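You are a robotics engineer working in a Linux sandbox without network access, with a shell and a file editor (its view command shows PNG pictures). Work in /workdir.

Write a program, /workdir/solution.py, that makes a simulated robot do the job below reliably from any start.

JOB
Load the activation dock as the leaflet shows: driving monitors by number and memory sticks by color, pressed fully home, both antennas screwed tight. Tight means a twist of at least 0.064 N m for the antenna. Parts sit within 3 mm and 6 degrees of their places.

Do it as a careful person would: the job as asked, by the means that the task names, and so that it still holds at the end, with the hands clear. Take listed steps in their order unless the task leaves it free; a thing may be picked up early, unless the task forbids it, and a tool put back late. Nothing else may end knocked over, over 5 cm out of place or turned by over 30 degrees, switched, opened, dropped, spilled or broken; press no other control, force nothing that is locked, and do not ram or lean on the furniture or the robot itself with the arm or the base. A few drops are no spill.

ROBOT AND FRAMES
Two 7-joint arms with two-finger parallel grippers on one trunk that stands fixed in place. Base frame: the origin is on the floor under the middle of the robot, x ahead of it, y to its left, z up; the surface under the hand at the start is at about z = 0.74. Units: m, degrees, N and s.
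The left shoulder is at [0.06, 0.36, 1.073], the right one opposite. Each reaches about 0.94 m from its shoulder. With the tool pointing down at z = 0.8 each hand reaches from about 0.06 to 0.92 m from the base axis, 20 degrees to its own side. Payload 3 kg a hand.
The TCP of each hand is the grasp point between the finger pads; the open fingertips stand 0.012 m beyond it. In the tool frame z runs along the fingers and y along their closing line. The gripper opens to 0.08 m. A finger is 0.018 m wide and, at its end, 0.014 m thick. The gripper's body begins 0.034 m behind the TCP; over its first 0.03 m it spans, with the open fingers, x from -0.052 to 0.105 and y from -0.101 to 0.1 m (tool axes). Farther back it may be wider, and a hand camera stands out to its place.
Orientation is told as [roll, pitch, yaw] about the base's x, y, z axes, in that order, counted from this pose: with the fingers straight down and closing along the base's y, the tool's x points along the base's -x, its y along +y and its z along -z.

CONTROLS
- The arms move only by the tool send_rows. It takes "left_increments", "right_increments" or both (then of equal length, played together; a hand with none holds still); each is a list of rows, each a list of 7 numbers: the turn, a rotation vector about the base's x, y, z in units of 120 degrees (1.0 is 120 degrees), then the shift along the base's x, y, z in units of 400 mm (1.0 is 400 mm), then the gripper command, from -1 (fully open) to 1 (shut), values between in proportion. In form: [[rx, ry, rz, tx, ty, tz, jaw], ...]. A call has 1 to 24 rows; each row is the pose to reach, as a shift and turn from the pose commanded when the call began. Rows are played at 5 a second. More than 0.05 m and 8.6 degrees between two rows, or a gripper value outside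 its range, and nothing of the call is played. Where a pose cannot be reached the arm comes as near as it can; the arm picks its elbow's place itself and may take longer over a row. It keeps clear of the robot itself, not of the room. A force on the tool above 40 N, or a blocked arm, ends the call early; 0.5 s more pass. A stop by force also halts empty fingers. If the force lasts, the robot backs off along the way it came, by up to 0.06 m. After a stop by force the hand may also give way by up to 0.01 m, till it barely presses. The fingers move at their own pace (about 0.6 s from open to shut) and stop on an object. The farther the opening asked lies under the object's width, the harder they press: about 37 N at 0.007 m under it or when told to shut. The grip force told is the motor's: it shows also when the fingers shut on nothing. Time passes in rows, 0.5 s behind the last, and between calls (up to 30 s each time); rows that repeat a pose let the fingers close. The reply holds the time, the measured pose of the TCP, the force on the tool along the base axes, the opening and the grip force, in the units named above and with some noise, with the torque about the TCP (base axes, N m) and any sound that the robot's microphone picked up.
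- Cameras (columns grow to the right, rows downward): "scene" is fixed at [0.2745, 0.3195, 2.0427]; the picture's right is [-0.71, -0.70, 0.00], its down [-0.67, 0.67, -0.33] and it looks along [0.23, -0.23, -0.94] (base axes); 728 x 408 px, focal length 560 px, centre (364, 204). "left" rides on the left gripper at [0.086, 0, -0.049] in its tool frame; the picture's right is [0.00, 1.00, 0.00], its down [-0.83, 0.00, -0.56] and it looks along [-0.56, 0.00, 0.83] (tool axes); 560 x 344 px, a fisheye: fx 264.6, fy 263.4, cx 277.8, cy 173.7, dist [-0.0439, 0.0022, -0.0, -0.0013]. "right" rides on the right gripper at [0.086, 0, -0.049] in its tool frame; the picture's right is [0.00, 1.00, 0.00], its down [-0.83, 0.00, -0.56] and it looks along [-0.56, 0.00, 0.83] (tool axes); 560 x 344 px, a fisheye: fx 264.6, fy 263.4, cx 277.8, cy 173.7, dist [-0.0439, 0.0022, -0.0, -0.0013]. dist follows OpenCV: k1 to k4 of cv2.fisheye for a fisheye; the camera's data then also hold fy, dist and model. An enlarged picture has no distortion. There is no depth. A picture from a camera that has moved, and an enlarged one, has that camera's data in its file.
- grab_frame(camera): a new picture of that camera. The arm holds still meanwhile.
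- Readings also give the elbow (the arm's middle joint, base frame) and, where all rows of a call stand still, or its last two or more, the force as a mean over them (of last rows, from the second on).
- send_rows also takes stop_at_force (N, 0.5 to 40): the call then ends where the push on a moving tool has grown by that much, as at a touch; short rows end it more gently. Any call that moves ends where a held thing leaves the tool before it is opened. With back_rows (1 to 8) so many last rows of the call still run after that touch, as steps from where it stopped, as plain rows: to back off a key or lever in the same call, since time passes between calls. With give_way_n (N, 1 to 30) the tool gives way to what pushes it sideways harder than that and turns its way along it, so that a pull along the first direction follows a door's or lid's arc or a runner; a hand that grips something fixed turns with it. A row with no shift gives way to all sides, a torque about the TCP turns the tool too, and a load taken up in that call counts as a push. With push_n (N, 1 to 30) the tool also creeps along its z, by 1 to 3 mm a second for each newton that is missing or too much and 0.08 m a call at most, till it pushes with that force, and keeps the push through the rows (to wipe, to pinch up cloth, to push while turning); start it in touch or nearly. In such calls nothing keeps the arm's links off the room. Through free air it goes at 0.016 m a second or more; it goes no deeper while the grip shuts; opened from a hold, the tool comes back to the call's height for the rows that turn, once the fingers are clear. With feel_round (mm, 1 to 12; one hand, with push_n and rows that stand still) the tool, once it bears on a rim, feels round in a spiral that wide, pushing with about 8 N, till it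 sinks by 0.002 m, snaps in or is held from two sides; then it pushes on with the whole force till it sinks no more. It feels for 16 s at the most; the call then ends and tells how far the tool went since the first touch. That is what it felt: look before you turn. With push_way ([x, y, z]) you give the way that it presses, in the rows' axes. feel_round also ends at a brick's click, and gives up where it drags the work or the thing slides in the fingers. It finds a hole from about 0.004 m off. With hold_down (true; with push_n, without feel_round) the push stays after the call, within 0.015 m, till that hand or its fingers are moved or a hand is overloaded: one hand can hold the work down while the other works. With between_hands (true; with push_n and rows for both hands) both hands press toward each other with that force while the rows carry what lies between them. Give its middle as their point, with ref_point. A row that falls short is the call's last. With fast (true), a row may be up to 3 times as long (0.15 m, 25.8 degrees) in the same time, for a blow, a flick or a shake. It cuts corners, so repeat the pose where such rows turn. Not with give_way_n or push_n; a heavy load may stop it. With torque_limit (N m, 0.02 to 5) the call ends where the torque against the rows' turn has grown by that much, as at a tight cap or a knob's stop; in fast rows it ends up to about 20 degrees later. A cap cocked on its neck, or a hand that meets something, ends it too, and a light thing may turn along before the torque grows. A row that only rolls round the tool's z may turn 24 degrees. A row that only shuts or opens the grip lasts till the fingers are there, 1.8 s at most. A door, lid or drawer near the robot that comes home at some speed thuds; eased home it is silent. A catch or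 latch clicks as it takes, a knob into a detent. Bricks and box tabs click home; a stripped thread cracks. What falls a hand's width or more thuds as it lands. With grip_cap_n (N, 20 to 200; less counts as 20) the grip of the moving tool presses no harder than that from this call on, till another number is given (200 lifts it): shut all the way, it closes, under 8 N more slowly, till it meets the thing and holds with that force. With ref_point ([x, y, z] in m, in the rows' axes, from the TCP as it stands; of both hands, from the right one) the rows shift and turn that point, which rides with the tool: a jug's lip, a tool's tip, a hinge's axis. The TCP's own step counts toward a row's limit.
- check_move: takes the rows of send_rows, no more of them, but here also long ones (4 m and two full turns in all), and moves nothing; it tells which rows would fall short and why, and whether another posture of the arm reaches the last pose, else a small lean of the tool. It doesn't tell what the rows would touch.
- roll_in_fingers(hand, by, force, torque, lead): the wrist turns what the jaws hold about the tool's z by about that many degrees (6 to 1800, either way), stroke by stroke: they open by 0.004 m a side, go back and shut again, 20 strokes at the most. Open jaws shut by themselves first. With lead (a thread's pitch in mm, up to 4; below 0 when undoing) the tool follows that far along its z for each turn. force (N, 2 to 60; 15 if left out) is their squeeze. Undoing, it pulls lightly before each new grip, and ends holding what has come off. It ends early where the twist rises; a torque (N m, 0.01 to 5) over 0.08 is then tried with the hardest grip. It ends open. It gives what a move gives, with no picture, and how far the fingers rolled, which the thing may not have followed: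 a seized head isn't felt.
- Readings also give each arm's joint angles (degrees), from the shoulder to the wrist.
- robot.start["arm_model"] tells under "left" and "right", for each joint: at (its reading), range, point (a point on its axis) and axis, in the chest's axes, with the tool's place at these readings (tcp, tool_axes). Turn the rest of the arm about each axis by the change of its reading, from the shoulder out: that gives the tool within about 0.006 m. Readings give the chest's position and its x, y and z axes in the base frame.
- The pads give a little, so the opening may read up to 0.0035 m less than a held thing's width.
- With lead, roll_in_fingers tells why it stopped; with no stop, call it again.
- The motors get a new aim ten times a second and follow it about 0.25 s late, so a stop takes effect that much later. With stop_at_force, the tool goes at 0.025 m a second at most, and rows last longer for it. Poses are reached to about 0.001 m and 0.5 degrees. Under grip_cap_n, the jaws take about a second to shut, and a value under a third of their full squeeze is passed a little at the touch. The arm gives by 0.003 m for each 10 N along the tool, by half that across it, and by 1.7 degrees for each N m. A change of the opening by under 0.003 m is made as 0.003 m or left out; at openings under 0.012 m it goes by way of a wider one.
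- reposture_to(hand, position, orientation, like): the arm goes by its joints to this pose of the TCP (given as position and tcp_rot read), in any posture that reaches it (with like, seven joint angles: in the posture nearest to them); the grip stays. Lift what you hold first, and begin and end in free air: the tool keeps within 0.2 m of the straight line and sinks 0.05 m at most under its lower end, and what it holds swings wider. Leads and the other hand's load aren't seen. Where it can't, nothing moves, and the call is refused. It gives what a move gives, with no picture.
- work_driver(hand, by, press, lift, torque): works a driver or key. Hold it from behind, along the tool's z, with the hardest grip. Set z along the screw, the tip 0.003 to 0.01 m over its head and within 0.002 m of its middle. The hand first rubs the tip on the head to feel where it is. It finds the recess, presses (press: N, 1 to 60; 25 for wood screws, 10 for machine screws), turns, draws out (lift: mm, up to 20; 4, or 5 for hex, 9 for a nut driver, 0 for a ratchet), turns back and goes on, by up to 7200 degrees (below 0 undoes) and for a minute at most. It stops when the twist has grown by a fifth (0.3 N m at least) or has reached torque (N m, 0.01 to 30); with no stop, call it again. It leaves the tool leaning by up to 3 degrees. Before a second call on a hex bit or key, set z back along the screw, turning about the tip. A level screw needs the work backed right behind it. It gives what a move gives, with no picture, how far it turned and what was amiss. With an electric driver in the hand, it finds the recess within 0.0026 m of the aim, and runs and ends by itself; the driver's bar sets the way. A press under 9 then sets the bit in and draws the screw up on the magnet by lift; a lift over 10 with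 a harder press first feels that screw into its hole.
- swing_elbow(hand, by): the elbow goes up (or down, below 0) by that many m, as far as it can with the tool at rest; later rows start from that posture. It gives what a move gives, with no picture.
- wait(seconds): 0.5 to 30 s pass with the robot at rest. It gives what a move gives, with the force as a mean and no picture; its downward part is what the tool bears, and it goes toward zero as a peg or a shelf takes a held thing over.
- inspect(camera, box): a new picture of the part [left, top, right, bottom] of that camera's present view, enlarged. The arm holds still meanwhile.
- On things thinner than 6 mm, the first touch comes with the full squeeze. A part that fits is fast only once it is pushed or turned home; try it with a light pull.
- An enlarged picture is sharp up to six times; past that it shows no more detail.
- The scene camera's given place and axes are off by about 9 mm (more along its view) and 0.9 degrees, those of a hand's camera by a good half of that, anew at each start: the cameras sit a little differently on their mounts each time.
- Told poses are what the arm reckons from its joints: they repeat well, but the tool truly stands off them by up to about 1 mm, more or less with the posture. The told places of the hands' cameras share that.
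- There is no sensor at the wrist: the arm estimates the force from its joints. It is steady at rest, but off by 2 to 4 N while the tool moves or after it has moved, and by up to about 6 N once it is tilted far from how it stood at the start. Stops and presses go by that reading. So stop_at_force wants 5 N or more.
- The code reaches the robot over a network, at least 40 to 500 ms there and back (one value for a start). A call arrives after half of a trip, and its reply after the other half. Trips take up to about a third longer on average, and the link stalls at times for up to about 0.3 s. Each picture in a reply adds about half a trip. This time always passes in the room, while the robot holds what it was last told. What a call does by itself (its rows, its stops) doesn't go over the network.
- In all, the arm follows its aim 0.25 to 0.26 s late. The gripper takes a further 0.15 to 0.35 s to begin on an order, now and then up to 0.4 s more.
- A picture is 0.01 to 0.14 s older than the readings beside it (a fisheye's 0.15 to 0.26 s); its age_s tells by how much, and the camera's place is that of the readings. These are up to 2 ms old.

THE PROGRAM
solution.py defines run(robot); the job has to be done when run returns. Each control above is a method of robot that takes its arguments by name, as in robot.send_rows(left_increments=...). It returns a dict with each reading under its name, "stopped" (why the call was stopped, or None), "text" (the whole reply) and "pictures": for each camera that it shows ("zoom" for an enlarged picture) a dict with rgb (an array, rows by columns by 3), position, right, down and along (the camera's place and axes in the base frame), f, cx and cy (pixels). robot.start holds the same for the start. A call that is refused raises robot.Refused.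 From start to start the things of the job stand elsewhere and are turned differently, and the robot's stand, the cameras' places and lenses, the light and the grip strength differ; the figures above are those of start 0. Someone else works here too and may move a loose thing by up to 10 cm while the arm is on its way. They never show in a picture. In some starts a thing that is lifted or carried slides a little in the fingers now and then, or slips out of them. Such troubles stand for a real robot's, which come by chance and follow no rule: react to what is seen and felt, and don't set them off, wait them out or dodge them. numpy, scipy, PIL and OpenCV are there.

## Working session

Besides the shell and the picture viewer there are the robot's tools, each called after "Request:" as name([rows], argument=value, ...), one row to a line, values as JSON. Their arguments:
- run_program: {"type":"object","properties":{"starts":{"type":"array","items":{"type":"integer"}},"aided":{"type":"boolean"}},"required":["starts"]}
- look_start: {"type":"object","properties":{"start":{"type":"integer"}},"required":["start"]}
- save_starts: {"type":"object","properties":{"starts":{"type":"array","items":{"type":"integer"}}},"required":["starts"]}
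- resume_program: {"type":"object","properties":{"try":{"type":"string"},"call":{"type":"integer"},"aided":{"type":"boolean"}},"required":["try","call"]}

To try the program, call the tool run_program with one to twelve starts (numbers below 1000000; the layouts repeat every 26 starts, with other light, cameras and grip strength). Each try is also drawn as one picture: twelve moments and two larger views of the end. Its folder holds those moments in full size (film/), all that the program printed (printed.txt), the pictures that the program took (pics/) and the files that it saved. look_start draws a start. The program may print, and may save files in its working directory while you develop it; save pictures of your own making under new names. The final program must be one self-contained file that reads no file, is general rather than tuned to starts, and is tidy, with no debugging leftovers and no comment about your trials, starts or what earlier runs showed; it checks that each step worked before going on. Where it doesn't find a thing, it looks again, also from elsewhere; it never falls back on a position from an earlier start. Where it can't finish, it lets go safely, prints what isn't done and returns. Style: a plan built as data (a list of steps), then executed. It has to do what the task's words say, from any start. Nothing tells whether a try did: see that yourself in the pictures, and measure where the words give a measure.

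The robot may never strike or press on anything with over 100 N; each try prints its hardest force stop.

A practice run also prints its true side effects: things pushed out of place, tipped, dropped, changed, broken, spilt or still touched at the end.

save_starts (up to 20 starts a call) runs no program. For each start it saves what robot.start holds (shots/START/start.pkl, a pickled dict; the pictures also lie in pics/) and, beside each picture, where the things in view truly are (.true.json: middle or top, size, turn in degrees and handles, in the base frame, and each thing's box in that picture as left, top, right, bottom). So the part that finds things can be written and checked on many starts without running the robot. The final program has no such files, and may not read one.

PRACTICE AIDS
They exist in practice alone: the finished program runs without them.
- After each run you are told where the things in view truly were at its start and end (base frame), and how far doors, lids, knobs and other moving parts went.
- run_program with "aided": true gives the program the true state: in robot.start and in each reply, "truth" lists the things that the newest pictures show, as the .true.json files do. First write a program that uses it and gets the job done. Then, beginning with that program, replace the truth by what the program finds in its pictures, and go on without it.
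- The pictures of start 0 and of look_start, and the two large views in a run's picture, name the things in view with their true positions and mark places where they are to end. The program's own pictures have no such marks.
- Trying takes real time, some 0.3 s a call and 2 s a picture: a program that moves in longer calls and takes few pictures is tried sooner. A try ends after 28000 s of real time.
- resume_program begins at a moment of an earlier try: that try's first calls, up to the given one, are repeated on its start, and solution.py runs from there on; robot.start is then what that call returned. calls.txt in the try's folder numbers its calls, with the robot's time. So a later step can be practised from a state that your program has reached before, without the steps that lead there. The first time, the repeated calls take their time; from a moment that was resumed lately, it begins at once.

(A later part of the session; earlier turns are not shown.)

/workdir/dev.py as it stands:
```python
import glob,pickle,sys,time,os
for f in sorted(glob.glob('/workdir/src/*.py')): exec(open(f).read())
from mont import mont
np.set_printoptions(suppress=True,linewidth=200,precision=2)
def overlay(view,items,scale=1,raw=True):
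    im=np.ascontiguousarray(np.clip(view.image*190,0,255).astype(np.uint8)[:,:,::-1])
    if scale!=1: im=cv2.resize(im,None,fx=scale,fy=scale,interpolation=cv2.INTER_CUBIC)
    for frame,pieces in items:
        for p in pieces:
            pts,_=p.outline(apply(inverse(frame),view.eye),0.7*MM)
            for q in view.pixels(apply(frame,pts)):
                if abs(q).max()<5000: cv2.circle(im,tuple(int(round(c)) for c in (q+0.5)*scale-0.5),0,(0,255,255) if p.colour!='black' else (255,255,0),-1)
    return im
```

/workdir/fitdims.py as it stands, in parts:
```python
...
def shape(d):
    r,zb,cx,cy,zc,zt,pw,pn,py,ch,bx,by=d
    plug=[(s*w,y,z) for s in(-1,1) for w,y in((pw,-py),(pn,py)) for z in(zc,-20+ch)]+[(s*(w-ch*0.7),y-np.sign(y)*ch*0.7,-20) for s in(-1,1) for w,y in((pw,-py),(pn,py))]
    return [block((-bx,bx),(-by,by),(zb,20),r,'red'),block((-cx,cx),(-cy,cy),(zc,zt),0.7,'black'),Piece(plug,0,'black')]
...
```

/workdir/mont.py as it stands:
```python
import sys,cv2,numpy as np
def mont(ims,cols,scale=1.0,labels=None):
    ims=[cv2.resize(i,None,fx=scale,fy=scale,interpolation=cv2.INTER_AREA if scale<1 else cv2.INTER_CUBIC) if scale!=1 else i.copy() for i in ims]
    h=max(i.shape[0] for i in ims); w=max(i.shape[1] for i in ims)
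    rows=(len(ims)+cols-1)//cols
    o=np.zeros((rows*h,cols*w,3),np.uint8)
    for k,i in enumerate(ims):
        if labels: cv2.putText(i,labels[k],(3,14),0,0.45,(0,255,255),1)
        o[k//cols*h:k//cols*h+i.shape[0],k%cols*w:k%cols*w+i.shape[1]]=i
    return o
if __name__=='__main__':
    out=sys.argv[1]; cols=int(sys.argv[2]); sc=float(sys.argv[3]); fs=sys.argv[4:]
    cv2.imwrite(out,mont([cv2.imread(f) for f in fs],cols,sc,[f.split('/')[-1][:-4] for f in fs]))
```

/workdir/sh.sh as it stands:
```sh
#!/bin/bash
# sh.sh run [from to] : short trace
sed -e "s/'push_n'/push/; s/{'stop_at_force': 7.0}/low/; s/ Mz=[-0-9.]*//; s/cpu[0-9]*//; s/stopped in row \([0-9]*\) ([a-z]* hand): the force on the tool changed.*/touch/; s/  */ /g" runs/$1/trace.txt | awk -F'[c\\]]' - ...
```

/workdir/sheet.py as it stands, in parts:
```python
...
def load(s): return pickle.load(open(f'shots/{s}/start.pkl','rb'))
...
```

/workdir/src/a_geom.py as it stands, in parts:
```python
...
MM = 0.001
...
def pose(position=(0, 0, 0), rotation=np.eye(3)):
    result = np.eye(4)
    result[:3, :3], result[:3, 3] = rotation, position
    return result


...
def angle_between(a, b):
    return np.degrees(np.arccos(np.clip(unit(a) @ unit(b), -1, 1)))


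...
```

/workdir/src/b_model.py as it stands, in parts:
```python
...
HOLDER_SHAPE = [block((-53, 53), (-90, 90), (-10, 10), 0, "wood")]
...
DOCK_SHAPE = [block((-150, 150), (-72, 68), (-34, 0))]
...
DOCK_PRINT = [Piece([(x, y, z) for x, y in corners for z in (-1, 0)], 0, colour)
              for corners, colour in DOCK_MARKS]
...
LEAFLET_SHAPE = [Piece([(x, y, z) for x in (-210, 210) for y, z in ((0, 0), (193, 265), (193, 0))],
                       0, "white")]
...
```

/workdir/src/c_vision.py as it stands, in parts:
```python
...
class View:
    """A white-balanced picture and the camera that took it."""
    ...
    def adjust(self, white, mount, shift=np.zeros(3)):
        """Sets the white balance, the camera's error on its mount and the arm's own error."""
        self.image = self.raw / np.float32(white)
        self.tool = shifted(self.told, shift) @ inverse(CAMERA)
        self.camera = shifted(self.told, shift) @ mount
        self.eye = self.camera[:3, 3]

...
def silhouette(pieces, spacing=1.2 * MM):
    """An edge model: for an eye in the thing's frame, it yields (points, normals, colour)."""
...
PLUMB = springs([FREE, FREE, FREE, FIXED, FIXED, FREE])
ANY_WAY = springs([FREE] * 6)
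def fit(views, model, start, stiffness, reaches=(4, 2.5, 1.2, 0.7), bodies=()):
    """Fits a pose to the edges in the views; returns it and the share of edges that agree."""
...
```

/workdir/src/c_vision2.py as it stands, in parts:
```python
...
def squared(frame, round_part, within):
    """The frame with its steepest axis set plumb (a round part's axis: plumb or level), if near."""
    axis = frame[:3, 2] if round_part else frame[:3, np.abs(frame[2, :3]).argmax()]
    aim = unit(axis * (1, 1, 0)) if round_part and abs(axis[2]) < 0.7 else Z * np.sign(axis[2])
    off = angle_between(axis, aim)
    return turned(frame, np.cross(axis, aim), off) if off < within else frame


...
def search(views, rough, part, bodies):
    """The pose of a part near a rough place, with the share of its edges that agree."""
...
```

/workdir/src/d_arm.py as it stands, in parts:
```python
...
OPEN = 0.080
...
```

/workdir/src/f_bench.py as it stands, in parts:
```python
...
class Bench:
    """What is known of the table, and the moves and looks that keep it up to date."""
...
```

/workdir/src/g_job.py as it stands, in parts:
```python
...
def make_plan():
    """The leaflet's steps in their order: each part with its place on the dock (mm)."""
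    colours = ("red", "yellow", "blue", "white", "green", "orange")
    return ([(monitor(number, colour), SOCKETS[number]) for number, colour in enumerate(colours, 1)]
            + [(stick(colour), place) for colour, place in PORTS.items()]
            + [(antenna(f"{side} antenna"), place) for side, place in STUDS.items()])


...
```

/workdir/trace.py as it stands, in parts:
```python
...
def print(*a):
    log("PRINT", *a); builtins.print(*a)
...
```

View /workdir/runs/022_start13/film/07_553s.png

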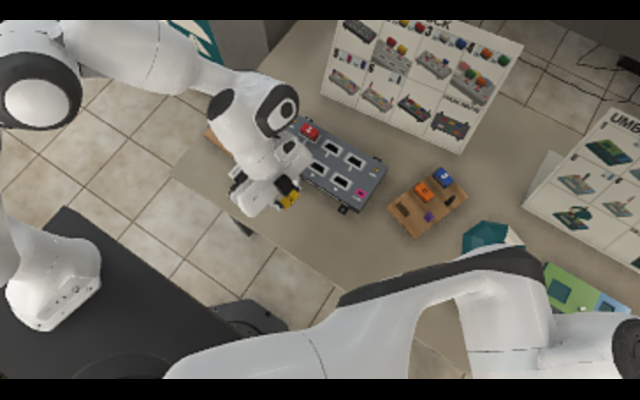

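```bash
cd /workdir; W=400 ./sh.sh 022_start13 0 245 | grep -E "survey|examine|choose|PRINT|calib"; python - <<'E'
from mont import mont
import cv2
ims=[cv2.imread(f'runs/022_start13/film/{n}') for n in ('00_0s.png','04_221s.png','05_312s.png','06_386s.png')]
ims=[cv2.resize(i[60:300,130:490],None,fx=1.6,fy=1.6,interpolation=cv2.INTER_CUBIC) for i in ims]
import numpy as np
cv2.imwrite('v/a.png',np.vstack([np.hstack(ims[:2]),np.hstack(ims[2:])]))
E
```

```text
[45 c37] calibrate [632.9 -5.1 774. ] -89.9 shift [ 0.7 -0.3 0.1] 
[45 c37] survey fix4 monitor 1:[491, -202, 751]l88 monitor 2:[812, 231, 751]l90 monitor 3:[750, -285, 767]l1 monitor 4:[476, 102, 760]l2 monitor 5:[601, 232, 767]l0 monitor 6:[688, -264, 767]l0 ple stick:[637, -304, 772]l0 ink stick:[568, 290, 772]l1 t antenna:[638, 284, 776]l1 t antenna:[703, -327, 774]l0 
[84 c41] examine monitor 1 r a=0.90 [ 491.3 -202.8 752. ] err=[ 0.3 -0.8 0. ] tilt=90.0/90 misfit=[319.6 -30. 111.7] 
[84 c43] choose r c=4.3 w=46/60 pick=[ 75. -32.] place=[120. 58.] goal=[ 443.1 -105.3 760. ] at=[ 0. 6. 14.5] 
[120 c66] examine monitor 1 r a=0.80 [ 443.7 -104.9 760.1] err=[0.7 0.1 0.1] tilt=0.0/0 misfit=[279.7 -21.9 119.5] 
[129 c69] choose l c=0.3 w=24/38 pick=[29.6 0. ] place=[-89.9 -0. ] goal=[665.8 65. 782. ] at=[-0. 0. 8.5] 
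[144 c79] PRINT the left arm fell short by 236 mm and 101 degrees (stopped in row 5 (left hand): the held thing left the tool; the commanded pose is now the measured one)
[188 c108] survey fix4 monitor 1:[447, -102, 759]l2 monitor 2:[812, 231, 751]l90 monitor 3:[749, -285, 767]l9 monitor 4:[476, 102, 759]l1 monitor 5:[601, 232, 767]l4 monitor 6:[688, -264, 768]l1 ple stick:[637, -304, 772]l0 ink stick:[569, 289, 772]l0 t antenna:[639, 284, 773]l1 t antenna:[703, -327, 775]l0 
[226 c112] examine monitor 1 r a=0.97 [ 447.6 -102. 760.5] err=[ 0.6 -0. 0.5] tilt=0.0/0 misfit=[274.8 -21.5 115.2] 
[234 c117] choose r c=1.2 w=46/60 pick=[115.2 0. ] place=[ 0.1 -0. ] goal=[665.8 65. 782. ] at=[-0. -0. 8.5] 
[274 c143] examine monitor 1 r a=0.99 [666.2 65.3 781.9] err=[ 0.2 0.3 -0.1] tilt=0.0/0 misfit=[ 0.5 -0.1 0.2] 
[289 c148] examine monitor 2 l a=0.94 [811.3 230.2 752.6] err=[-0.7 0.2 0.6] tilt=90.0/90 misfit=[276.5 -29.4 98.8] 
[289 c149] choose l c=7.6 w=40/54 pick=[-43.9 -4. ] place=[150. -4.] goal=[443. -65.3 752. ] at=[-0. 3. -0.] 
[329 c173] examine monitor 2 l a=0.94 [443.5 -66.1 752.1] err=[-0.5 -0.1 0.1] tilt=90.0/90 misfit=[230.7 -29.9 138.4] 
[329 c174] choose l c=4.2 w=46/60 pick=[-119.6 -32. ] place=[-120. 58.] goal=[463. -45.3 760. ] at=[-0. 6. 8.5] 
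[361 c196] examine monitor 2 l a=0.79 [462.7 -45.3 760.5] err=[-0.3 -0.3 0.5] tilt=0.0/0 misfit=[207.2 -21.5 119.9] 
[361 c197] choose l c=0.2 w=24/38 pick=[150.2 0. ] place=[-89.9 0. ] goal=[665.9 -5. 782. ] at=[-0. 0. 8.5] 
[378 c208] PRINT the monitor 2 is not in the hand as it should be
[380 c209] PRINT the left arm fell short by 170 mm and 98 degrees (stopped in row 5 (left hand): the held thing left the tool; the commanded pose is now the measured one)
[393 c216] PRINT the monitor 2 is not where it was
[438 c245] survey fix4 monitor 2:[641, -1, 786]l86 monitor 3:[751, -286, 767]l9 monitor 4:[575, 124, 759]l6 monitor 5:[601, 233, 766]l4 monitor 6:[689, -263, 767]l2 ple stick:[636, -304, 773]l1 ink stick:[568, 291, 770]l2 t antenna:[639, 285, 770]l1 t antenna:[703, -327, 769]l2 
```

```bash
cd /workdir; grep -H "not in the hand" runs/022_*/trace.txt | cut -c1-120; python - <<'E'
import glob,re,cv2,os,numpy as np
ims=[]
for f in sorted(glob.glob('runs/022_*/trace.txt')):
    if 'start7' in f: continue
    for l in open(f):
        if 'not in the hand' in l:
            n=int(re.search(r' c(\d+)\]',l)[1])+1
            p=f.replace('trace.txt',f'pics/{n:03d}_zoom.png')
            if os.path.exists(p):
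                im=cv2.imread(p); im=cv2.resize(im,(300,int(300*im.shape[0]/im.shape[1])))[:260]; c=np.zeros((260,300,3),np.uint8); c[:im.shape[0]]=im
                cv2.putText(c,f[9:17]+str(n),(4,14),0,0.5,(0,255,0),1); ims.append(c)
            else: print('no',p)
while len(ims)%4: ims.append(np.zeros_like(ims[0]))
cv2.imwrite('v/a.png',np.vstack([np.hstack(ims[i:i+4]) for i in range(0,len(ims),4)]))
E
```

```text
runs/022_start1/trace.txt:[924 c498] PRINT the purple stick is not in the hand as it should be
runs/022_start13/trace.txt:[378 c208] PRINT the monitor 2 is not in the hand as it should be
runs/022_start2/trace.txt:[134 c56] PRINT the monitor 1 is not in the hand as it should be
runs/022_start2/trace.txt:[283 c129] PRINT the monitor 1 is not in the hand as it should be
runs/022_start21/trace.txt:[211 c109] PRINT the monitor 2 is not in the hand as it should be
runs/022_start21/trace.txt:[457 c251] PRINT the monitor 4 is not in the hand as it should be
runs/022_start23/trace.txt:[342 c189] PRINT the monitor 3 is not in the hand as it should be
runs/022_start23/trace.txt:[874 c508] PRINT the pink stick is not in the hand as it should be
runs/022_start25/trace.txt:[441 c255] PRINT the monitor 4 is not in the hand as it should be
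runs/022_start9/trace.txt:[816 c503] PRINT the pink stick is not in the hand as it should be
no runs/022_start1/pics/499_zoom.png
no runs/022_start13/pics/209_zoom.png
no runs/022_start2/pics/057_zoom.png
no runs/022_start2/pics/130_zoom.png
no runs/022_start21/pics/252_zoom.png
no runs/022_start23/pics/190_zoom.png
no runs/022_start23/pics/509_zoom.png
no runs/022_start9/pics/504_zoom.png
```

```bash
cd /workdir; ls runs/022_start2/pics | head -40 | tr '\n' ' '; echo; ls runs/022_start2/pics | wc -l; grep -n -E "inspect|grab" runs/022_start2/calls.txt | head -30 | cut -d: -f2 | tr '\n' ';'; cat runs/022_start2/pics/$(ls runs/022_start2/pics | grep zoom.json | head -1)
```

```text
000_left.json 000_left.png 000_right.json 000_right.png 000_scene.json 000_scene.png 004_scene.json 004_scene.png 007_left.json 007_left.png 010_left.json 010_left.png 011_zoom.json 011_zoom.png 012_zoom.json 012_zoom.png 015_left.json 015_left.png 016_zoom.json 016_zoom.png 018_left.json 018_left.png 020_zoom.json 020_zoom.png 022_left.json 022_left.png 025_left.json 025_left.png 030_right.json 030_right.png 032_right.json 032_right.png 033_zoom.json 033_zoom.png 034_zoom.json 034_zoom.png 037_right.json 037_right.png 038_zoom.json 038_zoom.png 
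308
3 6.1 s grab_frame;6 10.3 s grab_frame;8 13.0 s grab_frame;9 13.5 s inspect;10 14.2 s inspect;12 18.6 s grab_frame;13 19.2 s inspect;15 23.4 s grab_frame;16 24.2 s inspect;18 27.0 s grab_frame;20 31.2 s grab_frame;24 40.2 s grab_frame;26 42.8 s grab_frame;27 43.4 s inspect;28 44.0 s inspect;30 48.3 s grab_frame;31 49.0 s inspect;33 53.4 s grab_frame;34 53.9 s inspect;36 56.8 s grab_frame;38 61.1 s grab_frame;40 92.4 s inspect;42 97.3 s inspect;48 120.2 s inspect;57 134.8 s inspect;66 151.4 s inspect;68 156.9 s inspect;71 169.1 s inspect;78 182.1 s inspect;88 196.8 s inspect;{"position": [0.5179, 0.1628, 0.9734], "right": [-0.0031, 1.0, 0.0034], "down": [0.8276, 0.0006, 0.5613], "along": [0.5613, 0.0046, -0.8276], "f": 367.3, "cx": 279.4, "cy": 106.3, "age_s": 0.181}
```

```bash
cd /workdir; cat > pc.py <<'E'
import glob,re,cv2,os,json,numpy as np
def index(run):
    calls=[int(l.split()[0]) for l in open(f'/workdir/runs/{run}/calls.txt') if l.split()[-1] in('inspect','grab_frame')]
    pics=sorted((p for p in glob.glob(f'/workdir/runs/{run}/pics/*.png') if not os.path.basename(p).startswith('000_')),key=lambda p:int(os.path.basename(p).split('_')[0]))
    return dict(zip(calls,pics))
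def picture(p,start=None):
    d=json.load(open(p[:-3]+'json')); d['rgb']=cv2.imread(p)[:,:,::-1].copy(); return d
def tile(ims,labels,w=300,h=260,n=4,out='/workdir/v/a.png'):
    cs=[]
    for im,l in zip(ims,labels):
        s=min(w/im.shape[1],h/im.shape[0]); im=cv2.resize(im,None,fx=s,fy=s,interpolation=cv2.INTER_AREA)[:h,:w]; c=np.zeros((h,w,3),np.uint8); c[:im.shape[0],:im.shape[1]]=im
        cv2.putText(c,l,(4,14),0,0.5,(0,255,0),1); cs.append(c)
    while len(cs)%n: cs.append(np.zeros_like(cs[0]))
    cv2.imwrite(out,np.vstack([np.hstack(cs[i:i+n]) for i in range(0,len(cs),n)]))
E
python - <<'E'
from pc import *
ims=[];L=[]
for f in sorted(glob.glob('runs/022_*/trace.txt')):
    run=f.split('/')[1]; I=index(run)
    for l in open(f):
        if 'not in the hand' in l:
            n=int(re.search(r' c(\d+)\]',l)[1])+1
            ims.append(cv2.imread(I[n])); L.append(run[9:]+' c'+str(n-1)+l.split('the')[1][:12])
tile(ims,L,280,240)
E
```

```text
Traceback (most recent call last):
  File "<stdin>", line 8, in <module>
KeyError: 509
```

```bash
cd /workdir; python - <<'E'
from pc import *
ims=[];L=[]
for f in sorted(glob.glob('runs/022_*/trace.txt')):
    run=f.split('/')[1]; I=index(run)
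    for l in open(f):
        if 'not in the hand' in l:
            n=int(re.search(r' c(\d+)\]',l)[1])+1
            m=min(I,key=lambda k:abs(k-n)); print(run,n,m,len(I),max(I))
            ims.append(cv2.imread(I[m])); L.append(run[9:]+' c'+str(n-1)+l.split('the')[1][:12])
tile(ims,L,280,240)
E
```

```text
022_start1 499 499 176 696
022_start13 209 209 80 281
022_start2 57 57 151 675
022_start2 130 130 151 675
022_start21 110 110 139 602
022_start21 252 252 139 602
022_start23 190 190 207 787
022_start23 509 510 207 787
022_start25 256 256 143 615
022_start9 504 504 156 754
```

View /workdir/v/a.png

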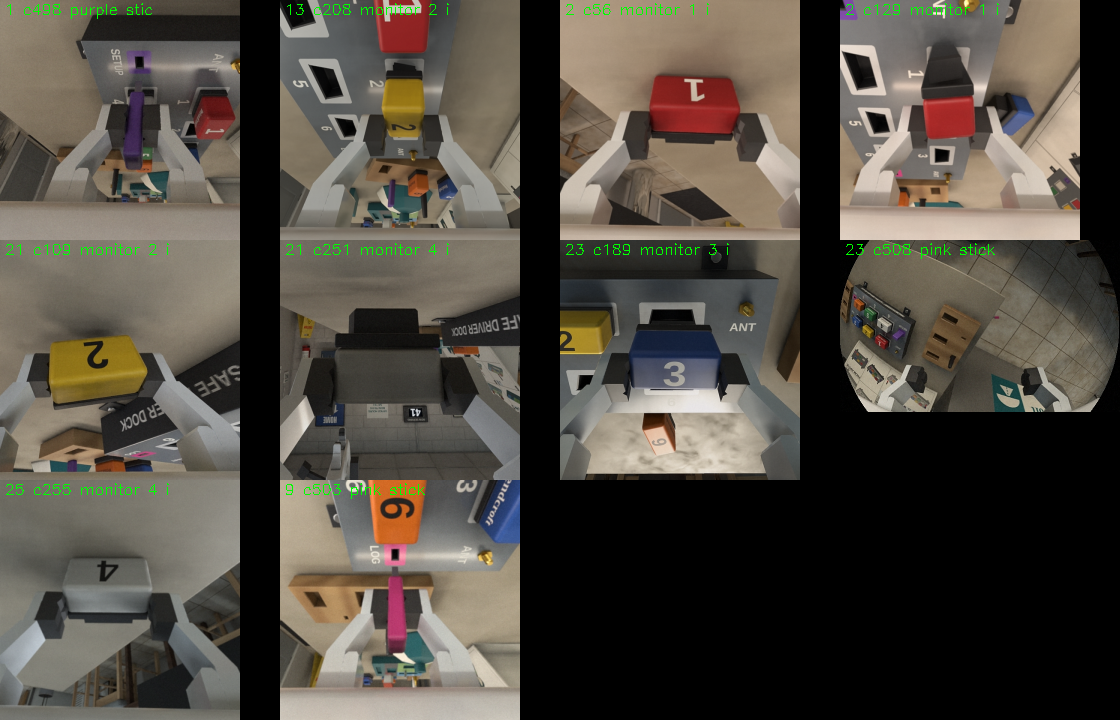

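```bash
cd /workdir; python - <<'E'
import glob,re,numpy as np
for f in sorted(glob.glob('runs/02[12]_*/trace.txt')):
    if 'start7/' in f: continue
    n=0;o=[];ch=''
    for l in open(f):
        if '] choose' in l: ch=re.search(r'w=\d+',l)[0]+' '+re.sub(r' +',' ',re.search(r'pick=.*goal',l)[0][:-5]); n+=1
        if '] examine' in l: name=' '.join(l.split()[3:5])
        if ' grip a=' in l and 'nominal err' in l:
            e=np.array(re.search(r'nominal err=\[(.*?)\]',l)[1].split(),float); t=l.strip().split('tilt=')[-1].split('/'); 
            if np.linalg.norm(e)>2 or abs(float(t[0])-float(t[1]))>1.5: o.append(f"   {l.split(']')[0]}] {name} {ch} | "+re.sub(r' +',' ',l.split('grip')[1].strip()))
        if 'left the tool' in l and 'PRINT' in l: o.append(f"   {l.split(']')[0]}] {name} {ch} OUT {re.search(r'row .',l)[0]}")
        if 'not in the hand' in l: o.append(f"   {l.split(']')[0]}] {name} {ch} BAD")
    print(f[5:16],n,'picks'); print(*o,sep='\n') if o else 0
E
```

```text
021_start0/ 3 picks
022_start1/ 15 picks
   [600 c300] monitor 3 w=24 pick=[-60.2 0. ] place=[90.1 0. ] | a=0.85 d=[-0.2 0. -0.3] [ 0. -0. 0.] w=24.0 err=[-1. 2. 0.4] tilt=0.3/1 nominal err=[-1. 1.8 0.1] tilt=0.3/1
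   [924 c498] purple stick w=9 pick=[-89.6 0. ] place=[-89.9 -8.8] BAD
022_start12 21 picks
   [666 c360] monitor 5 w=24 pick=[-83.4 0. ] place=[-90. -0.] OUT row 7
   [1084 c593] pink stick w=9 pick=[-90.5 -16. ] place=[-90. -9.9] | a=0.73 d=[-0.1 -0.1 -0.1] [ 0. 0. -0.] w=9.0 err=[-0.4 -0.1 0.5] tilt=0.4/6 nominal err=[-0.3 0. 0.4] tilt=0.4/6
   [1099 c602] pink stick w=9 pick=[-90.5 -16. ] place=[-90. -9.9] | a=0.73 d=[0. 0.1 0.1] [-0. 0. 0.] w=9.0 err=[-0.9 -0.5 -0.3] tilt=0.1/6 nominal err=[-1. -0.5 -0.2] tilt=0.1/6
   [1112 c609] pink stick w=9 pick=[-90.5 -16. ] place=[-90. -9.9] | a=0.71 d=[-0.1 -0. -0.2] [ 0. -0. -0.] w=9.0 err=[-1. 0.1 -0.7] tilt=0.3/6 nominal err=[-1. 0.2 -0.9] tilt=0.3/6
022_start13 8 picks
   [144 c79] monitor 1 w=24 pick=[29.6 0. ] place=[-89.9 -0. ] OUT row 5
   [378 c208] monitor 2 w=24 pick=[150.2 0. ] place=[-89.9 0. ] BAD
   [380 c209] monitor 2 w=24 pick=[150.2 0. ] place=[-89.9 0. ] OUT row 5
022_start2/ 19 picks
   [134 c56] monitor 1 w=46 pick=[-163.1 0. ] place=[-120. -0.] BAD
   [283 c129] monitor 1 w=24 pick=[29.2 0. ] place=[-90. -0.] BAD
022_start20 17 picks
   [1161 c730] right antenna w=13 pick=[54.4 0. ] place=[50.1 0. ] | a=0.80 d=[ 0.1 -0.2 -0.1] [0. 0. 0.] w=13.0 err=[ 1.7 1.1 -0.8] tilt=0.1/1 nominal err=[ 1.6 1.3 -0.9] tilt=0.1/1
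   [1408 c808] purple stick w=19 pick=[-179.5 8. ] place=[-179.9 0.5] | a=0.47 d=[-0. 0.2 2.1] [ -0. -26.6 -0. ] w=19.1 err=[ 4.7 -0.8 4.9] tilt=26.6/6 nominal err=[ 4.7 -0.6 6.9] tilt=0.1/6
022_start21 16 picks
   [211 c109] monitor 2 w=46 pick=[0.9 0. ] place=[-60. 0.] BAD
   [256 c132] monitor 2 w=46 pick=[ 0.6 -16. ] place=[-150. 55.5] | a=0.87 d=[0.1 0.1 0.9] [ 0. -0. -0.] w=45.7 err=[-1. 1.3 0.5] tilt=0.3/2 nominal err=[-1.7 0.9 0.9] tilt=0.3/2
   [301 c156] monitor 2 w=24 pick=[-59.3 8. ] place=[90.1 8. ] | a=0.89 d=[-0.2 -0.1 -0.1] [-0. -0. -0.] w=24.0 err=[-1.3 1.8 -0.3] tilt=0.1/0 nominal err=[-1.4 1.5 -0.4] tilt=0.1/0
   [415 c225] monitor 4 w=46 pick=[123.5 0. ] place=[60. -0.] | a=0.75 d=[ 0. -0. 0.5] [-0. 0. 0.] w=46.0 err=[-0.7 1.9 0.6] tilt=90.2/90 nominal err=[-0.7 1.9 1.1] tilt=90.2/90
   [457 c251] monitor 4 w=46 pick=[-119.9 52. ] place=[-90. -38.] BAD
   [508 c276] monitor 4 w=46 pick=[ 59.8 -24. ] place=[120. 66.] | a=0.67 d=[0.5 0. 0.7] [-0. -0. 0.] w=46.0 err=[-1. 1.3 -1.1] tilt=0.4/0 nominal err=[-1.4 2.1 -1.2] tilt=0.4/0
   [841 c467] left antenna w=13 pick=[-159.5 0. ] place=[-169.9 0. ] | a=0.74 d=[0.2 0.3 0. ] [ 0. 0. -0.] w=12.9 err=[-1.9 0.3 -0.4] tilt=0.3/0 nominal err=[-2.1 0.5 -0.4] tilt=0.3/0
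022_start23 15 picks
   [342 c189] monitor 3 w=46 pick=[174.6 16. ] place=[179.9 16. ] BAD
   [606 c340] monitor 6 w=24 pick=[17. 0.] place=[-90.1 0. ] OUT row 5
   [767 c419] purple stick w=9 pick=[-95.7 32. ] place=[-90.1 32. ] | a=0.41 d=[0.2 0.1 0.4] [ 0. -0. 0.] w=8.9 err=[ 0.2 -0.7 1.6] tilt=0.2/1 nominal err=[ 0.1 -1. 1.8] tilt=0.2/1
   [874 c508] pink stick w=9 pick=[-90.2 -16. ] place=[-90.1 -15.9] BAD
022_start25 17 picks
   [198 c107] monitor 1 w=24 pick=[30.6 8. ] place=[-90. 6.7] | a=0.82 d=[-0.2 0.1 -0.2] [-0. -0. 0.] w=24.0 err=[ 0.4 -0.3 0.5] tilt=0.2/2 nominal err=[ 0.2 -0.1 0.3] tilt=0.2/2
   [441 c255] monitor 4 w=46 pick=[159.5 0. ] place=[120. -0.] BAD
   [601 c356] monitor 5 w=24 pick=[-92.7 0. ] place=[-90. 0.] | a=0.87 d=[ 0.2 0.1 -0.2] [ 0. -0. 0.] w=24.0 err=[-0.2 -1.8 -0.6] tilt=0.1/0 nominal err=[-0.2 -2. -0.8] tilt=0.1/0
   [1000 c534] right antenna w=13 pick=[130.8 0. ] place=[130. -2.3] | a=0.51 d=[-0.7 -0.1 -0.6] [-0. -0. -0.] w=13.0 err=[ 0.4 -1.6 0.9] tilt=0.4/2 nominal err=[ 0.7 -2.2 0.3] tilt=0.4/2
022_start3/ 16 picks
   [341 c188] monitor 3 w=46 pick=[ 30.1 -28. ] place=[150. 62.] | a=1.00 d=[0.3 0. 0.4] [-0. -0. 0.] w=46.0 err=[-0.2 -0. -2.1] tilt=0.0/0 nominal err=[-0.7 0.2 -2.1] tilt=0.0/0
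022_start6/ 19 picks
   [147 c75] monitor 1 w=24 pick=[-29.9 0. ] place=[-90.2 0. ] OUT row 8
   [389 c199] monitor 2 w=24 pick=[-29.8 0. ] place=[89.8 0. ] OUT row 4
   [803 c413] monitor 6 w=24 pick=[85.1 0. ] place=[89.8 -0. ] | a=0.68 d=[ 0.1 -0.1 0.6] [ 0. -0. -0.] w=24.2 err=[ 0.9 -0.6 1.5] tilt=0.0/0 nominal err=[ 0.8 -0.5 2.1] tilt=0.0/0
   [1077 c572] left antenna w=13 pick=[-98.8 0. ] place=[-110.2 0. ] | a=0.91 d=[-0.7 0.2 -0.8] [-0. -0. -0.] w=12.9 err=[-0.7 -1.7 -1. ] tilt=0.1/0 nominal err=[-0.7 -1. -1.8] tilt=0.1/0
022_start9/ 18 picks
   [284 c148] monitor 2 w=46 pick=[-8.5 0. ] place=[180. 0.] | a=0.49 d=[-0.9 0.1 5.2] [-0. 0. 0.] w=45.3 err=[ 0.2 0.2 -0.7] tilt=0.3/0 nominal err=[1.1 0.3 4.5] tilt=0.3/0
   [633 c387] monitor 6 w=24 pick=[-90.5 -8. ] place=[-90. -8.] | a=0.71 d=[-0.1 0. -0.5] [-0. -1.3 -0. ] w=23.9 err=[ 0.5 -2.5 0.6] tilt=1.1/0 nominal err=[ 0.5 -2.5 0.1] tilt=0.2/0
   [685 c420] purple stick w=9 pick=[-90.5 -24. ] place=[-90. -24.] | a=0.96 d=[ 0.3 -0. 0.4] [-0. -0. -0.] w=9.0 err=[ 0.9 -0.3 1.4] tilt=0.3/0 nominal err=[ 0.9 -0.4 1.9] tilt=0.3/0
   [802 c494] pink stick w=9 pick=[-89.4 0. ] place=[-90. -5.] | a=0.43 d=[ 0. 0.1 -0. ] [-0. 0. 0.] w=9.0 err=[ 0.4 -0.3 -0.4] tilt=0.0/5 nominal err=[ 0.3 -0.3 -0.4] tilt=0.0/5
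   [816 c503] pink stick w=9 pick=[-89.4 0. ] place=[-90. -5.] BAD
   [858 c528] pink stick w=19 pick=[-87.7 32. ] place=[ -0. -35.8] | a=0.66 d=[-0.1 -0. 0.1] [ 0. -0. -0.] w=18.6 err=[ -1.7 1. -11.9] tilt=0.3/179 nominal err=[ -1.8 1. -11.9] tilt=0.3/179
```

```bash
cd /workdir; W=210 ./sh.sh 022_start23 495 512;  W=210 ./sh.sh 022_start9 480 560 | grep -v "push"; W=210 ./sh.sh 022_start20 560 830 | grep -E "examine|choose|PRINT|grip a"
```

```text
[856 c496] examine pink stick l a=0.99 [627.4 339. 773.4] err=[ 0.4 -0. 0.4] tilt=0.1/0 misfit=[428.2 -13.6 0.1] 
[856 c497] choose l c=1.3 w=9/23 pick=[-90.2 -16. ] place=[-90.1 -15.9] goal=[699.1 -83.1 787. ] at=[ 3. 0. 12.] 
[866 c504] l low p=[627. 341.1 784.8] ang=[-89.8 -16. -0.2] F=[ 0.9 -3. -0.2] w=22.9 
[874 c508] PRINT the pink stick is not in the hand as it should be
[880 c510] l low p=[627.8 341.7 811.8] ang=[-89.8 -15.8 -0.3] F=[-0.4 -1.7 -1.7] w=8.5 touch
[882 c512] l {} p=[627.1 341.5 841.7] ang=[-89.8 -15.8 -0.3] F=[ 2.6 -0.4 -1.8] w=24.4 ['heard: thud, thud']
[779 c481] examine pink stick r a=0.71 [700.7 -30.8 786.9] err=[ 0.7 2.2 -0.1] tilt=5.1/0 misfit=[ 1.9 -0.1 5.1] 
[788 c484] choose l c=0.5 w=9/24 pick=[-89.4 0. ] place=[-90. -5.] goal=[700.7 -32.6 787. ] at=[ 0. -0. 9.] 
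[798 c490] l low p=[700.6 -34. 796.1] ang=[-89.5 0.1 -0.1] F=[ 0.4 -2.5 -0.5] w=23.9 
[800 c492] l {} p=[700.2 -34.6 813.4] ang=[-89.4 0.2 0.1] F=[ 0.5 -2.9 -0.5] w=9.0 ['heard: pop']
[802 c494] grip a=0.43 d=[ 0. 0.1 -0. ] [-0. 0. 0.] w=9.0 err=[ 0.4 -0.3 -0.4] tilt=0.0/5 nominal err=[ 0.3 -0.3 -0.4] tilt=0.0/5
[802 c495] look_at_dock [ 0.1 -1.1 0.3] 
[808 c500] l low p=[700.3 -33.3 807.3] ang=[-90.3 -4.9 -0.1] F=[-0.1 -1.4 -0.1] w=9.0 touch
[814 c501] ease rest=[ 0.6 -1.5 -0.2] p=[702.8 -33.8 807. ] ang=[-90.2 -4.7 -0.6] F=[-0.1 -1.5 0.6] w=9.0 
[816 c503] PRINT the pink stick is not in the hand as it should be
[820 c505] l low p=[700.8 -34.7 806. ] ang=[-89.4 -0.1 1. ] F=[-0.8 -1.6 -0.1] w=9.0 touch
[833 c514] examine pink stick l a=0.98 [701.4 -70.9 750.9] err=[ 0.4 11.1 -3.1] tilt=67.8/113 misfit=[ 38.3 -36.1 106.9] 
[840 c517] choose r c=3.0 w=19/33 pick=[-87.7 32. ] place=[ -0. -35.8] goal=[700.7 -32.6 787. ] at=[ 0. 6. 15.] 
[851 c524] r low p=[701.3 -80.1 762.3] ang=[-87.4 32.3 0.1] F=[-0.3 -0.5 0.3] w=32.9 
[858 c528] grip a=0.66 d=[-0.1 -0. 0.1] [ 0. -0. -0.] w=18.6 err=[ -1.7 1. -11.9] tilt=0.3/179 nominal err=[ -1.8 1. -11.9] tilt=0.3/179
[858 c529] look_at_dock [-0. -0. 0.] 
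[864 c534] r low p=[694.4 -32.1 802.1] ang=[ -0.1 -35.9 0.2] F=[ 0.7 0.6 -0.8] w=18.6 
[877 c540] r {} p=[694.1 -32. 801.9] ang=[ -0.3 -36.9 0.9] F=[-1.7 -0.7 35.8] w=18.3 
[878 c541] r {} p=[694.1 -32. 801.9] ang=[ -0.3 -36.9 0.9] F=[-1.8 -0.7 35.9] w=18.3 
[880 c543] ease rest=[0. 1.9 0.4] p=[693.4 -34.6 801.9] ang=[ -0.1 -35.9 0.5] F=[-0.5 1.9 3.2] w=18.3 
[895 c550] examine pink stick r a=0.58 [703. -31.8 781.7] misfit=[ 2.5 -5.3 4.3] 
[909 c555] examine left antenna l a=0.85 [818.1 358.1 779.2] misfit=[141. -27.8 0. ] 
[909 c556] choose l c=0.4 w=13/27 pick=[-45.6 -8. ] place=[-50. -8.] goal=[776.8 223.3 807. ] at=[3. 0. 2.] 
[917 c560] l low p=[820.9 355.3 781. ] ang=[-45.4 -8. -0.2] F=[-0.1 -1.4 -0.5] w=26.7 
[932 c565] examine pink stick l a=1.00 [640. 273.5 773.8] err=[-1. -0.5 0.8] tilt=0.0/0 misfit=[411.4 -13.2 1.7] 
[932 c568] PRINT there is no way to take the pink stick
[944 c577] PRINT the left arm fell short by 18 mm and 16 degrees (out of reach)
[957 c584] examine pink stick l a=0.85 [639.9 273.1 773.9] err=[-1.1 -0.9 0.9] tilt=0.0/0 misfit=[411. -13.1 3.7] 
[957 c587] PRINT there is no way to take the pink stick
[970 c596] PRINT the left arm fell short by 20 mm and 17 degrees (out of reach)
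[983 c603] examine pink stick l a=0.98 [640. 273.4 773.8] err=[-1. -0.6 0.8] tilt=0.0/0 misfit=[411.3 -13.2 2.9] 
[983 c606] PRINT there is no way to take the pink stick
[996 c615] PRINT the left arm fell short by 18 mm and 15 degrees (out of reach)
[1009 c622] examine pink stick l a=0.88 [639.9 273.2 773.9] err=[-1.1 -0.8 0.9] tilt=0.0/0 misfit=[411.1 -13.1 3.4] 
[1009 c625] PRINT there is no way to take the pink stick
[1025 c632] examine left antenna r a=0.54 [ 633.4 -250. 755.7] err=[-24.6 51. -22.3] tilt=76.7/0 misfit=[398.4 -51.3 76.7] 
[1025 c632] PRINT there is no way to take the left antenna
[1065 c655] PRINT the left arm fell short by 20 mm and 18 degrees (out of reach)
[1069 c659] PRINT the left arm fell short by 344 mm and 114 degrees (out of reach)
[1074 c663] PRINT the left arm fell short by 342 mm and 113 degrees (out of reach)
[1078 c667] PRINT the left arm fell short by 341 mm and 112 degrees (out of reach)
[1082 c671] PRINT the left arm fell short by 338 mm and 112 degrees (out of reach)
[1087 c675] PRINT the left arm fell short by 337 mm and 111 degrees (out of reach)
[1091 c679] PRINT the left arm fell short by 335 mm and 110 degrees (out of reach)
[1096 c683] PRINT the left arm fell short by 332 mm and 109 degrees (out of reach)
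[1100 c687] PRINT the left arm fell short by 330 mm and 108 degrees (out of reach)
[1104 c691] PRINT the left arm fell short by 328 mm and 107 degrees (out of reach)
[1109 c695] PRINT the left arm fell short by 327 mm and 107 degrees (out of reach)
[1113 c699] PRINT the left arm fell short by 325 mm and 106 degrees (out of reach)
[1117 c703] PRINT the left arm fell short by 323 mm and 105 degrees (out of reach)
[1122 c707] PRINT the left arm fell short by 321 mm and 104 degrees (out of reach)
[1126 c711] PRINT the left arm fell short by 319 mm and 104 degrees (out of reach)
[1142 c718] examine right antenna r a=0.81 [ 658.1 -300.9 777.1] err=[ 0.1 0.1 -0.9] tilt=0.0/0 misfit=[204.3 -29.9 0. ] 
[1142 c719] choose r c=0.2 w=13/27 pick=[54.4 0. ] place=[50.1 0. ] goal=[ 775.1 -133.5 807. ] at=[ 3. -0. 2.] 
[1161 c730] grip a=0.80 d=[ 0.1 -0.2 -0.1] [0. 0. 0.] w=13.0 err=[ 1.7 1.1 -0.8] tilt=0.1/1 nominal err=[ 1.6 1.3 -0.9] tilt=0.1/1
[1186 c746] examine right antenna r a=0.85 [ 775.8 -133.6 812.3] err=[-0.2 -0.6 1.3] tilt=0.0/0 misfit=[0.7 5.3 0. ] 
[1326 c768] examine right antenna r a=0.98 [ 775.9 -133.8 808. ] err=[-0.1 -0.8 1. ] tilt=0.0/0 misfit=[0.8 1. 0. ] 
[1338 c772] examine monitor 1 r a=0.82 [765.3 64. 784. ] err=[-0.7 -1. 2. ] tilt=0.0/1 misfit=[0.6 2. 0. ] 
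[1347 c776] examine monitor 2 r a=0.94 [765.7 -5.5 783.2] err=[-0.3 -0.5 1.2] tilt=0.0/0 misfit=[0.7 1.2 0.2] 
[1355 c780] examine monitor 3 r a=0.85 [765.6 -75.2 783.1] err=[-0.4 -0.2 1.1] tilt=0.0/0 misfit=[0.6 1.1 0. ] 
[1363 c784] examine monitor 5 r a=0.89 [700. -5.2 782.9] err=[-0. -0.2 0.9] tilt=0.0/0 misfit=[1.1 0.9 0.3] 
[1371 c788] examine monitor 6 r a=0.80 [699.7 -75.3 783. ] err=[-0.3 -0.3 1. ] tilt=0.0/0 misfit=[0.8 1. 0.2] 
[1382 c793] examine purple stick r a=0.71 [702.6 123.1 788.4] err=[2.6 0.1 1.4] tilt=7.6/0 misfit=[3.9 1.4 7.7] 
[1388 c795] choose l c=0.5 w=19/35 pick=[-179.5 8. ] place=[-179.9 0.5] goal=[698.9 122.4 787. ] at=[-0. 0. 9.] 
[1408 c808] grip a=0.47 d=[-0. 0.2 2.1] [ -0. -26.6 -0. ] w=19.1 err=[ 4.7 -0.8 4.9] tilt=26.6/6 nominal err=[ 4.7 -0.6 6.9] tilt=0.1/6
[1458 c828] examine purple stick l a=0.80 [678.4 128. 779.3] err=[-12.6 -0. 1.3] tilt=83.7/90 misfit=[21.2 -7.7 83.7] 
[1458 c828] PRINT there is no way to take the purple stick
```

```bash
cd /workdir; cat > ex.py <<'E'
from dev import *
from pc import *
class Fake: pass
def bench_at(run,n):
    st=pickle.load(open(f'runs/{run}/state_{n}.pkl','rb')); start=pickle.load(open('shots/0/start.pkl','rb'))
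    start={**start,'pictures':{s:a.pop('lens') for s,a in zip(('left','right'),st['arms'])}}
    fake=Fake(); fake.start=start; plan=make_plan(); b=Bench(fake,[p for p,_ in plan])
    for a,d in zip(b.arms,st['arms']): a.__dict__.update(d)
    b.dock=st['dock']; b.active={a.side:a for a in b.arms}.get(st['active'])
    b.fixtures={k:(f,DOCK_SHAPE+DOCK_PRINT if k=='dock' else LEAFLET_SHAPE if k=='leaflet' else HOLDER_SHAPE) for k,f in st['fixtures'].items()}
    for (p,(x,y)),f,d in zip(plan,st['poses'],st['done']):
        p.pose=f; p.home=b.dock@pose((x*MM,y*MM,p.seat))
        if d: b.done.add(p)
    return b
def view_at(b,path,arm=None,opening=OPEN):
    a=arm or b.active; v=View(picture(path),opening); v.adjust(a.white,a.mount,a.shift); return v
def examines(pattern,name):
    for f in sorted(glob.glob(f'runs/{pattern}/trace.txt')):
        run=f.split('/')[1]
        if run=='022_start7': continue
        I=index(run)
        for l in open(f):
            m=re.match(r'\[\d+ c(\d+)\] examine (\S+ \S+) . a=\S+ \[(.*?)\] err=\[(.*?)\] tilt=(\S+)/(\S+)',l)
            if m and name in m[2]:
                n=int(m[1]); b=bench_at(run,n); part=next(p for p in b.parts if p.name==m[2])
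                ks=sorted(k for k in I if k<=n+1)[-2:]
                yield run,n,b,part,[view_at(b,I[k]) for k in ks],(np.array(m[3].split(),float)-np.array(m[4].split(),float))*MM,float(m[6])
E
cat > t19.py <<'E'
from ex import *
ims=[];L=[];N=0
for run,n,b,part,views,c,t in examines('022_*','stick'):
    N+=1
    if t>3: continue
    bodies=b.bodies(part); reaches=(5,4,3,2,1.2,0.8)
    st=squared(part.pose,False,20); st[:3,3]=c
    sq=fit(views,silhouette(part.shape),st,PLUMB,reaches,bodies); fr=fit(views,silhouette(part.shape),st,ANY_WAY,reaches,bodies)
    tl=angle_between(part.pose[:3,2],Z)
    if tl>2 or fr[1]>sq[1]+0.03 or np.linalg.norm(sq[0][:3,3]-c)>2.2*MM or sq[1]<0.65:
        print(run,n,part.name,'was %.1f'%tl,'sq %.2f'%sq[1],(sq[0][:3,3]-c)/MM,'free %.2f %.1f'%(fr[1],angle_between(fr[0][:3,2],Z)))
        if tl>2:
            for v in views: ims.append(overlay(v,[(sq[0],part.shape[:1])])); L.append(f'{run[9:]} c{n}')
print(N); tile(ims[:12],L,290,290)
E
python t19.py
```

```text
022_start1 485 purple stick was 8.8 sq 0.56 [-1.61  0.01 -0.55] free 0.75 2.5
022_start1 509 purple stick was 2.1 sq 0.67 [-0.81  0.54 -0.11] free 0.79 2.0
022_start1 524 purple stick was 0.0 sq 0.61 [-1.43  0.64 -0.5 ] free 0.63 0.8
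022_start1 554 pink stick was 0.0 sq 0.63 [-1.59  0.59  0.47] free 0.47 14.1
022_start1 686 pink stick was 0.0 sq 0.63 [-1.6   0.51  0.47] free 0.55 12.2
022_start12 520 purple stick was 8.0 sq 0.55 [-0.42  1.12  0.41] free 0.63 8.0
022_start12 581 pink stick was 6.2 sq 0.57 [-0.53  0.68  0.21] free 0.57 5.6
022_start12 1251 purple stick was 0.0 sq 0.63 [-0.73  1.    0.23] free 0.62 0.8
022_start20 584 pink stick was 0.0 sq 0.85 [-1.11 -0.86  0.91] free 0.90 0.7
022_start20 793 purple stick was 7.6 sq 0.62 [-0.21 -0.66  1.45] free 0.71 7.6
022_start25 469 pink stick was 0.0 sq 0.57 [ 0.13 -0.43  0.79] free 0.64 7.9
022_start3 398 purple stick was 9.2 sq 0.50 [-0.14  0.49  0.87] free 0.58 9.2
022_start3 407 purple stick was 0.0 sq 0.61 [ 0.61 -0.07  0.07] free 0.61 0.9
022_start3 1077 purple stick was 0.0 sq 0.00 [0. 0. 0.] free 0.00 0.0
022_start6 469 purple stick was 0.0 sq 0.65 [-0.33 -0.07  1.  ] free 0.66 6.7
022_start6 503 pink stick was 7.6 sq 0.52 [-0.32  0.35  1.58] free 0.55 7.5
022_start6 531 pink stick was 7.3 sq 0.48 [-0.53  0.24  1.61] free 0.56 7.3
022_start6 556 pink stick was 0.0 sq 0.58 [0.3  0.03 0.1 ] free 0.56 8.3
022_start9 437 purple stick was 0.0 sq 0.61 [ 1.18 -0.18  1.17] free 0.61 0.3
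022_start9 471 pink stick was 8.3 sq 0.57 [ 0.19 -0.54  1.58] free 0.64 8.3
022_start9 481 pink stick was 5.1 sq 0.64 [0.35 0.33 0.17] free 0.59 6.3
70
```

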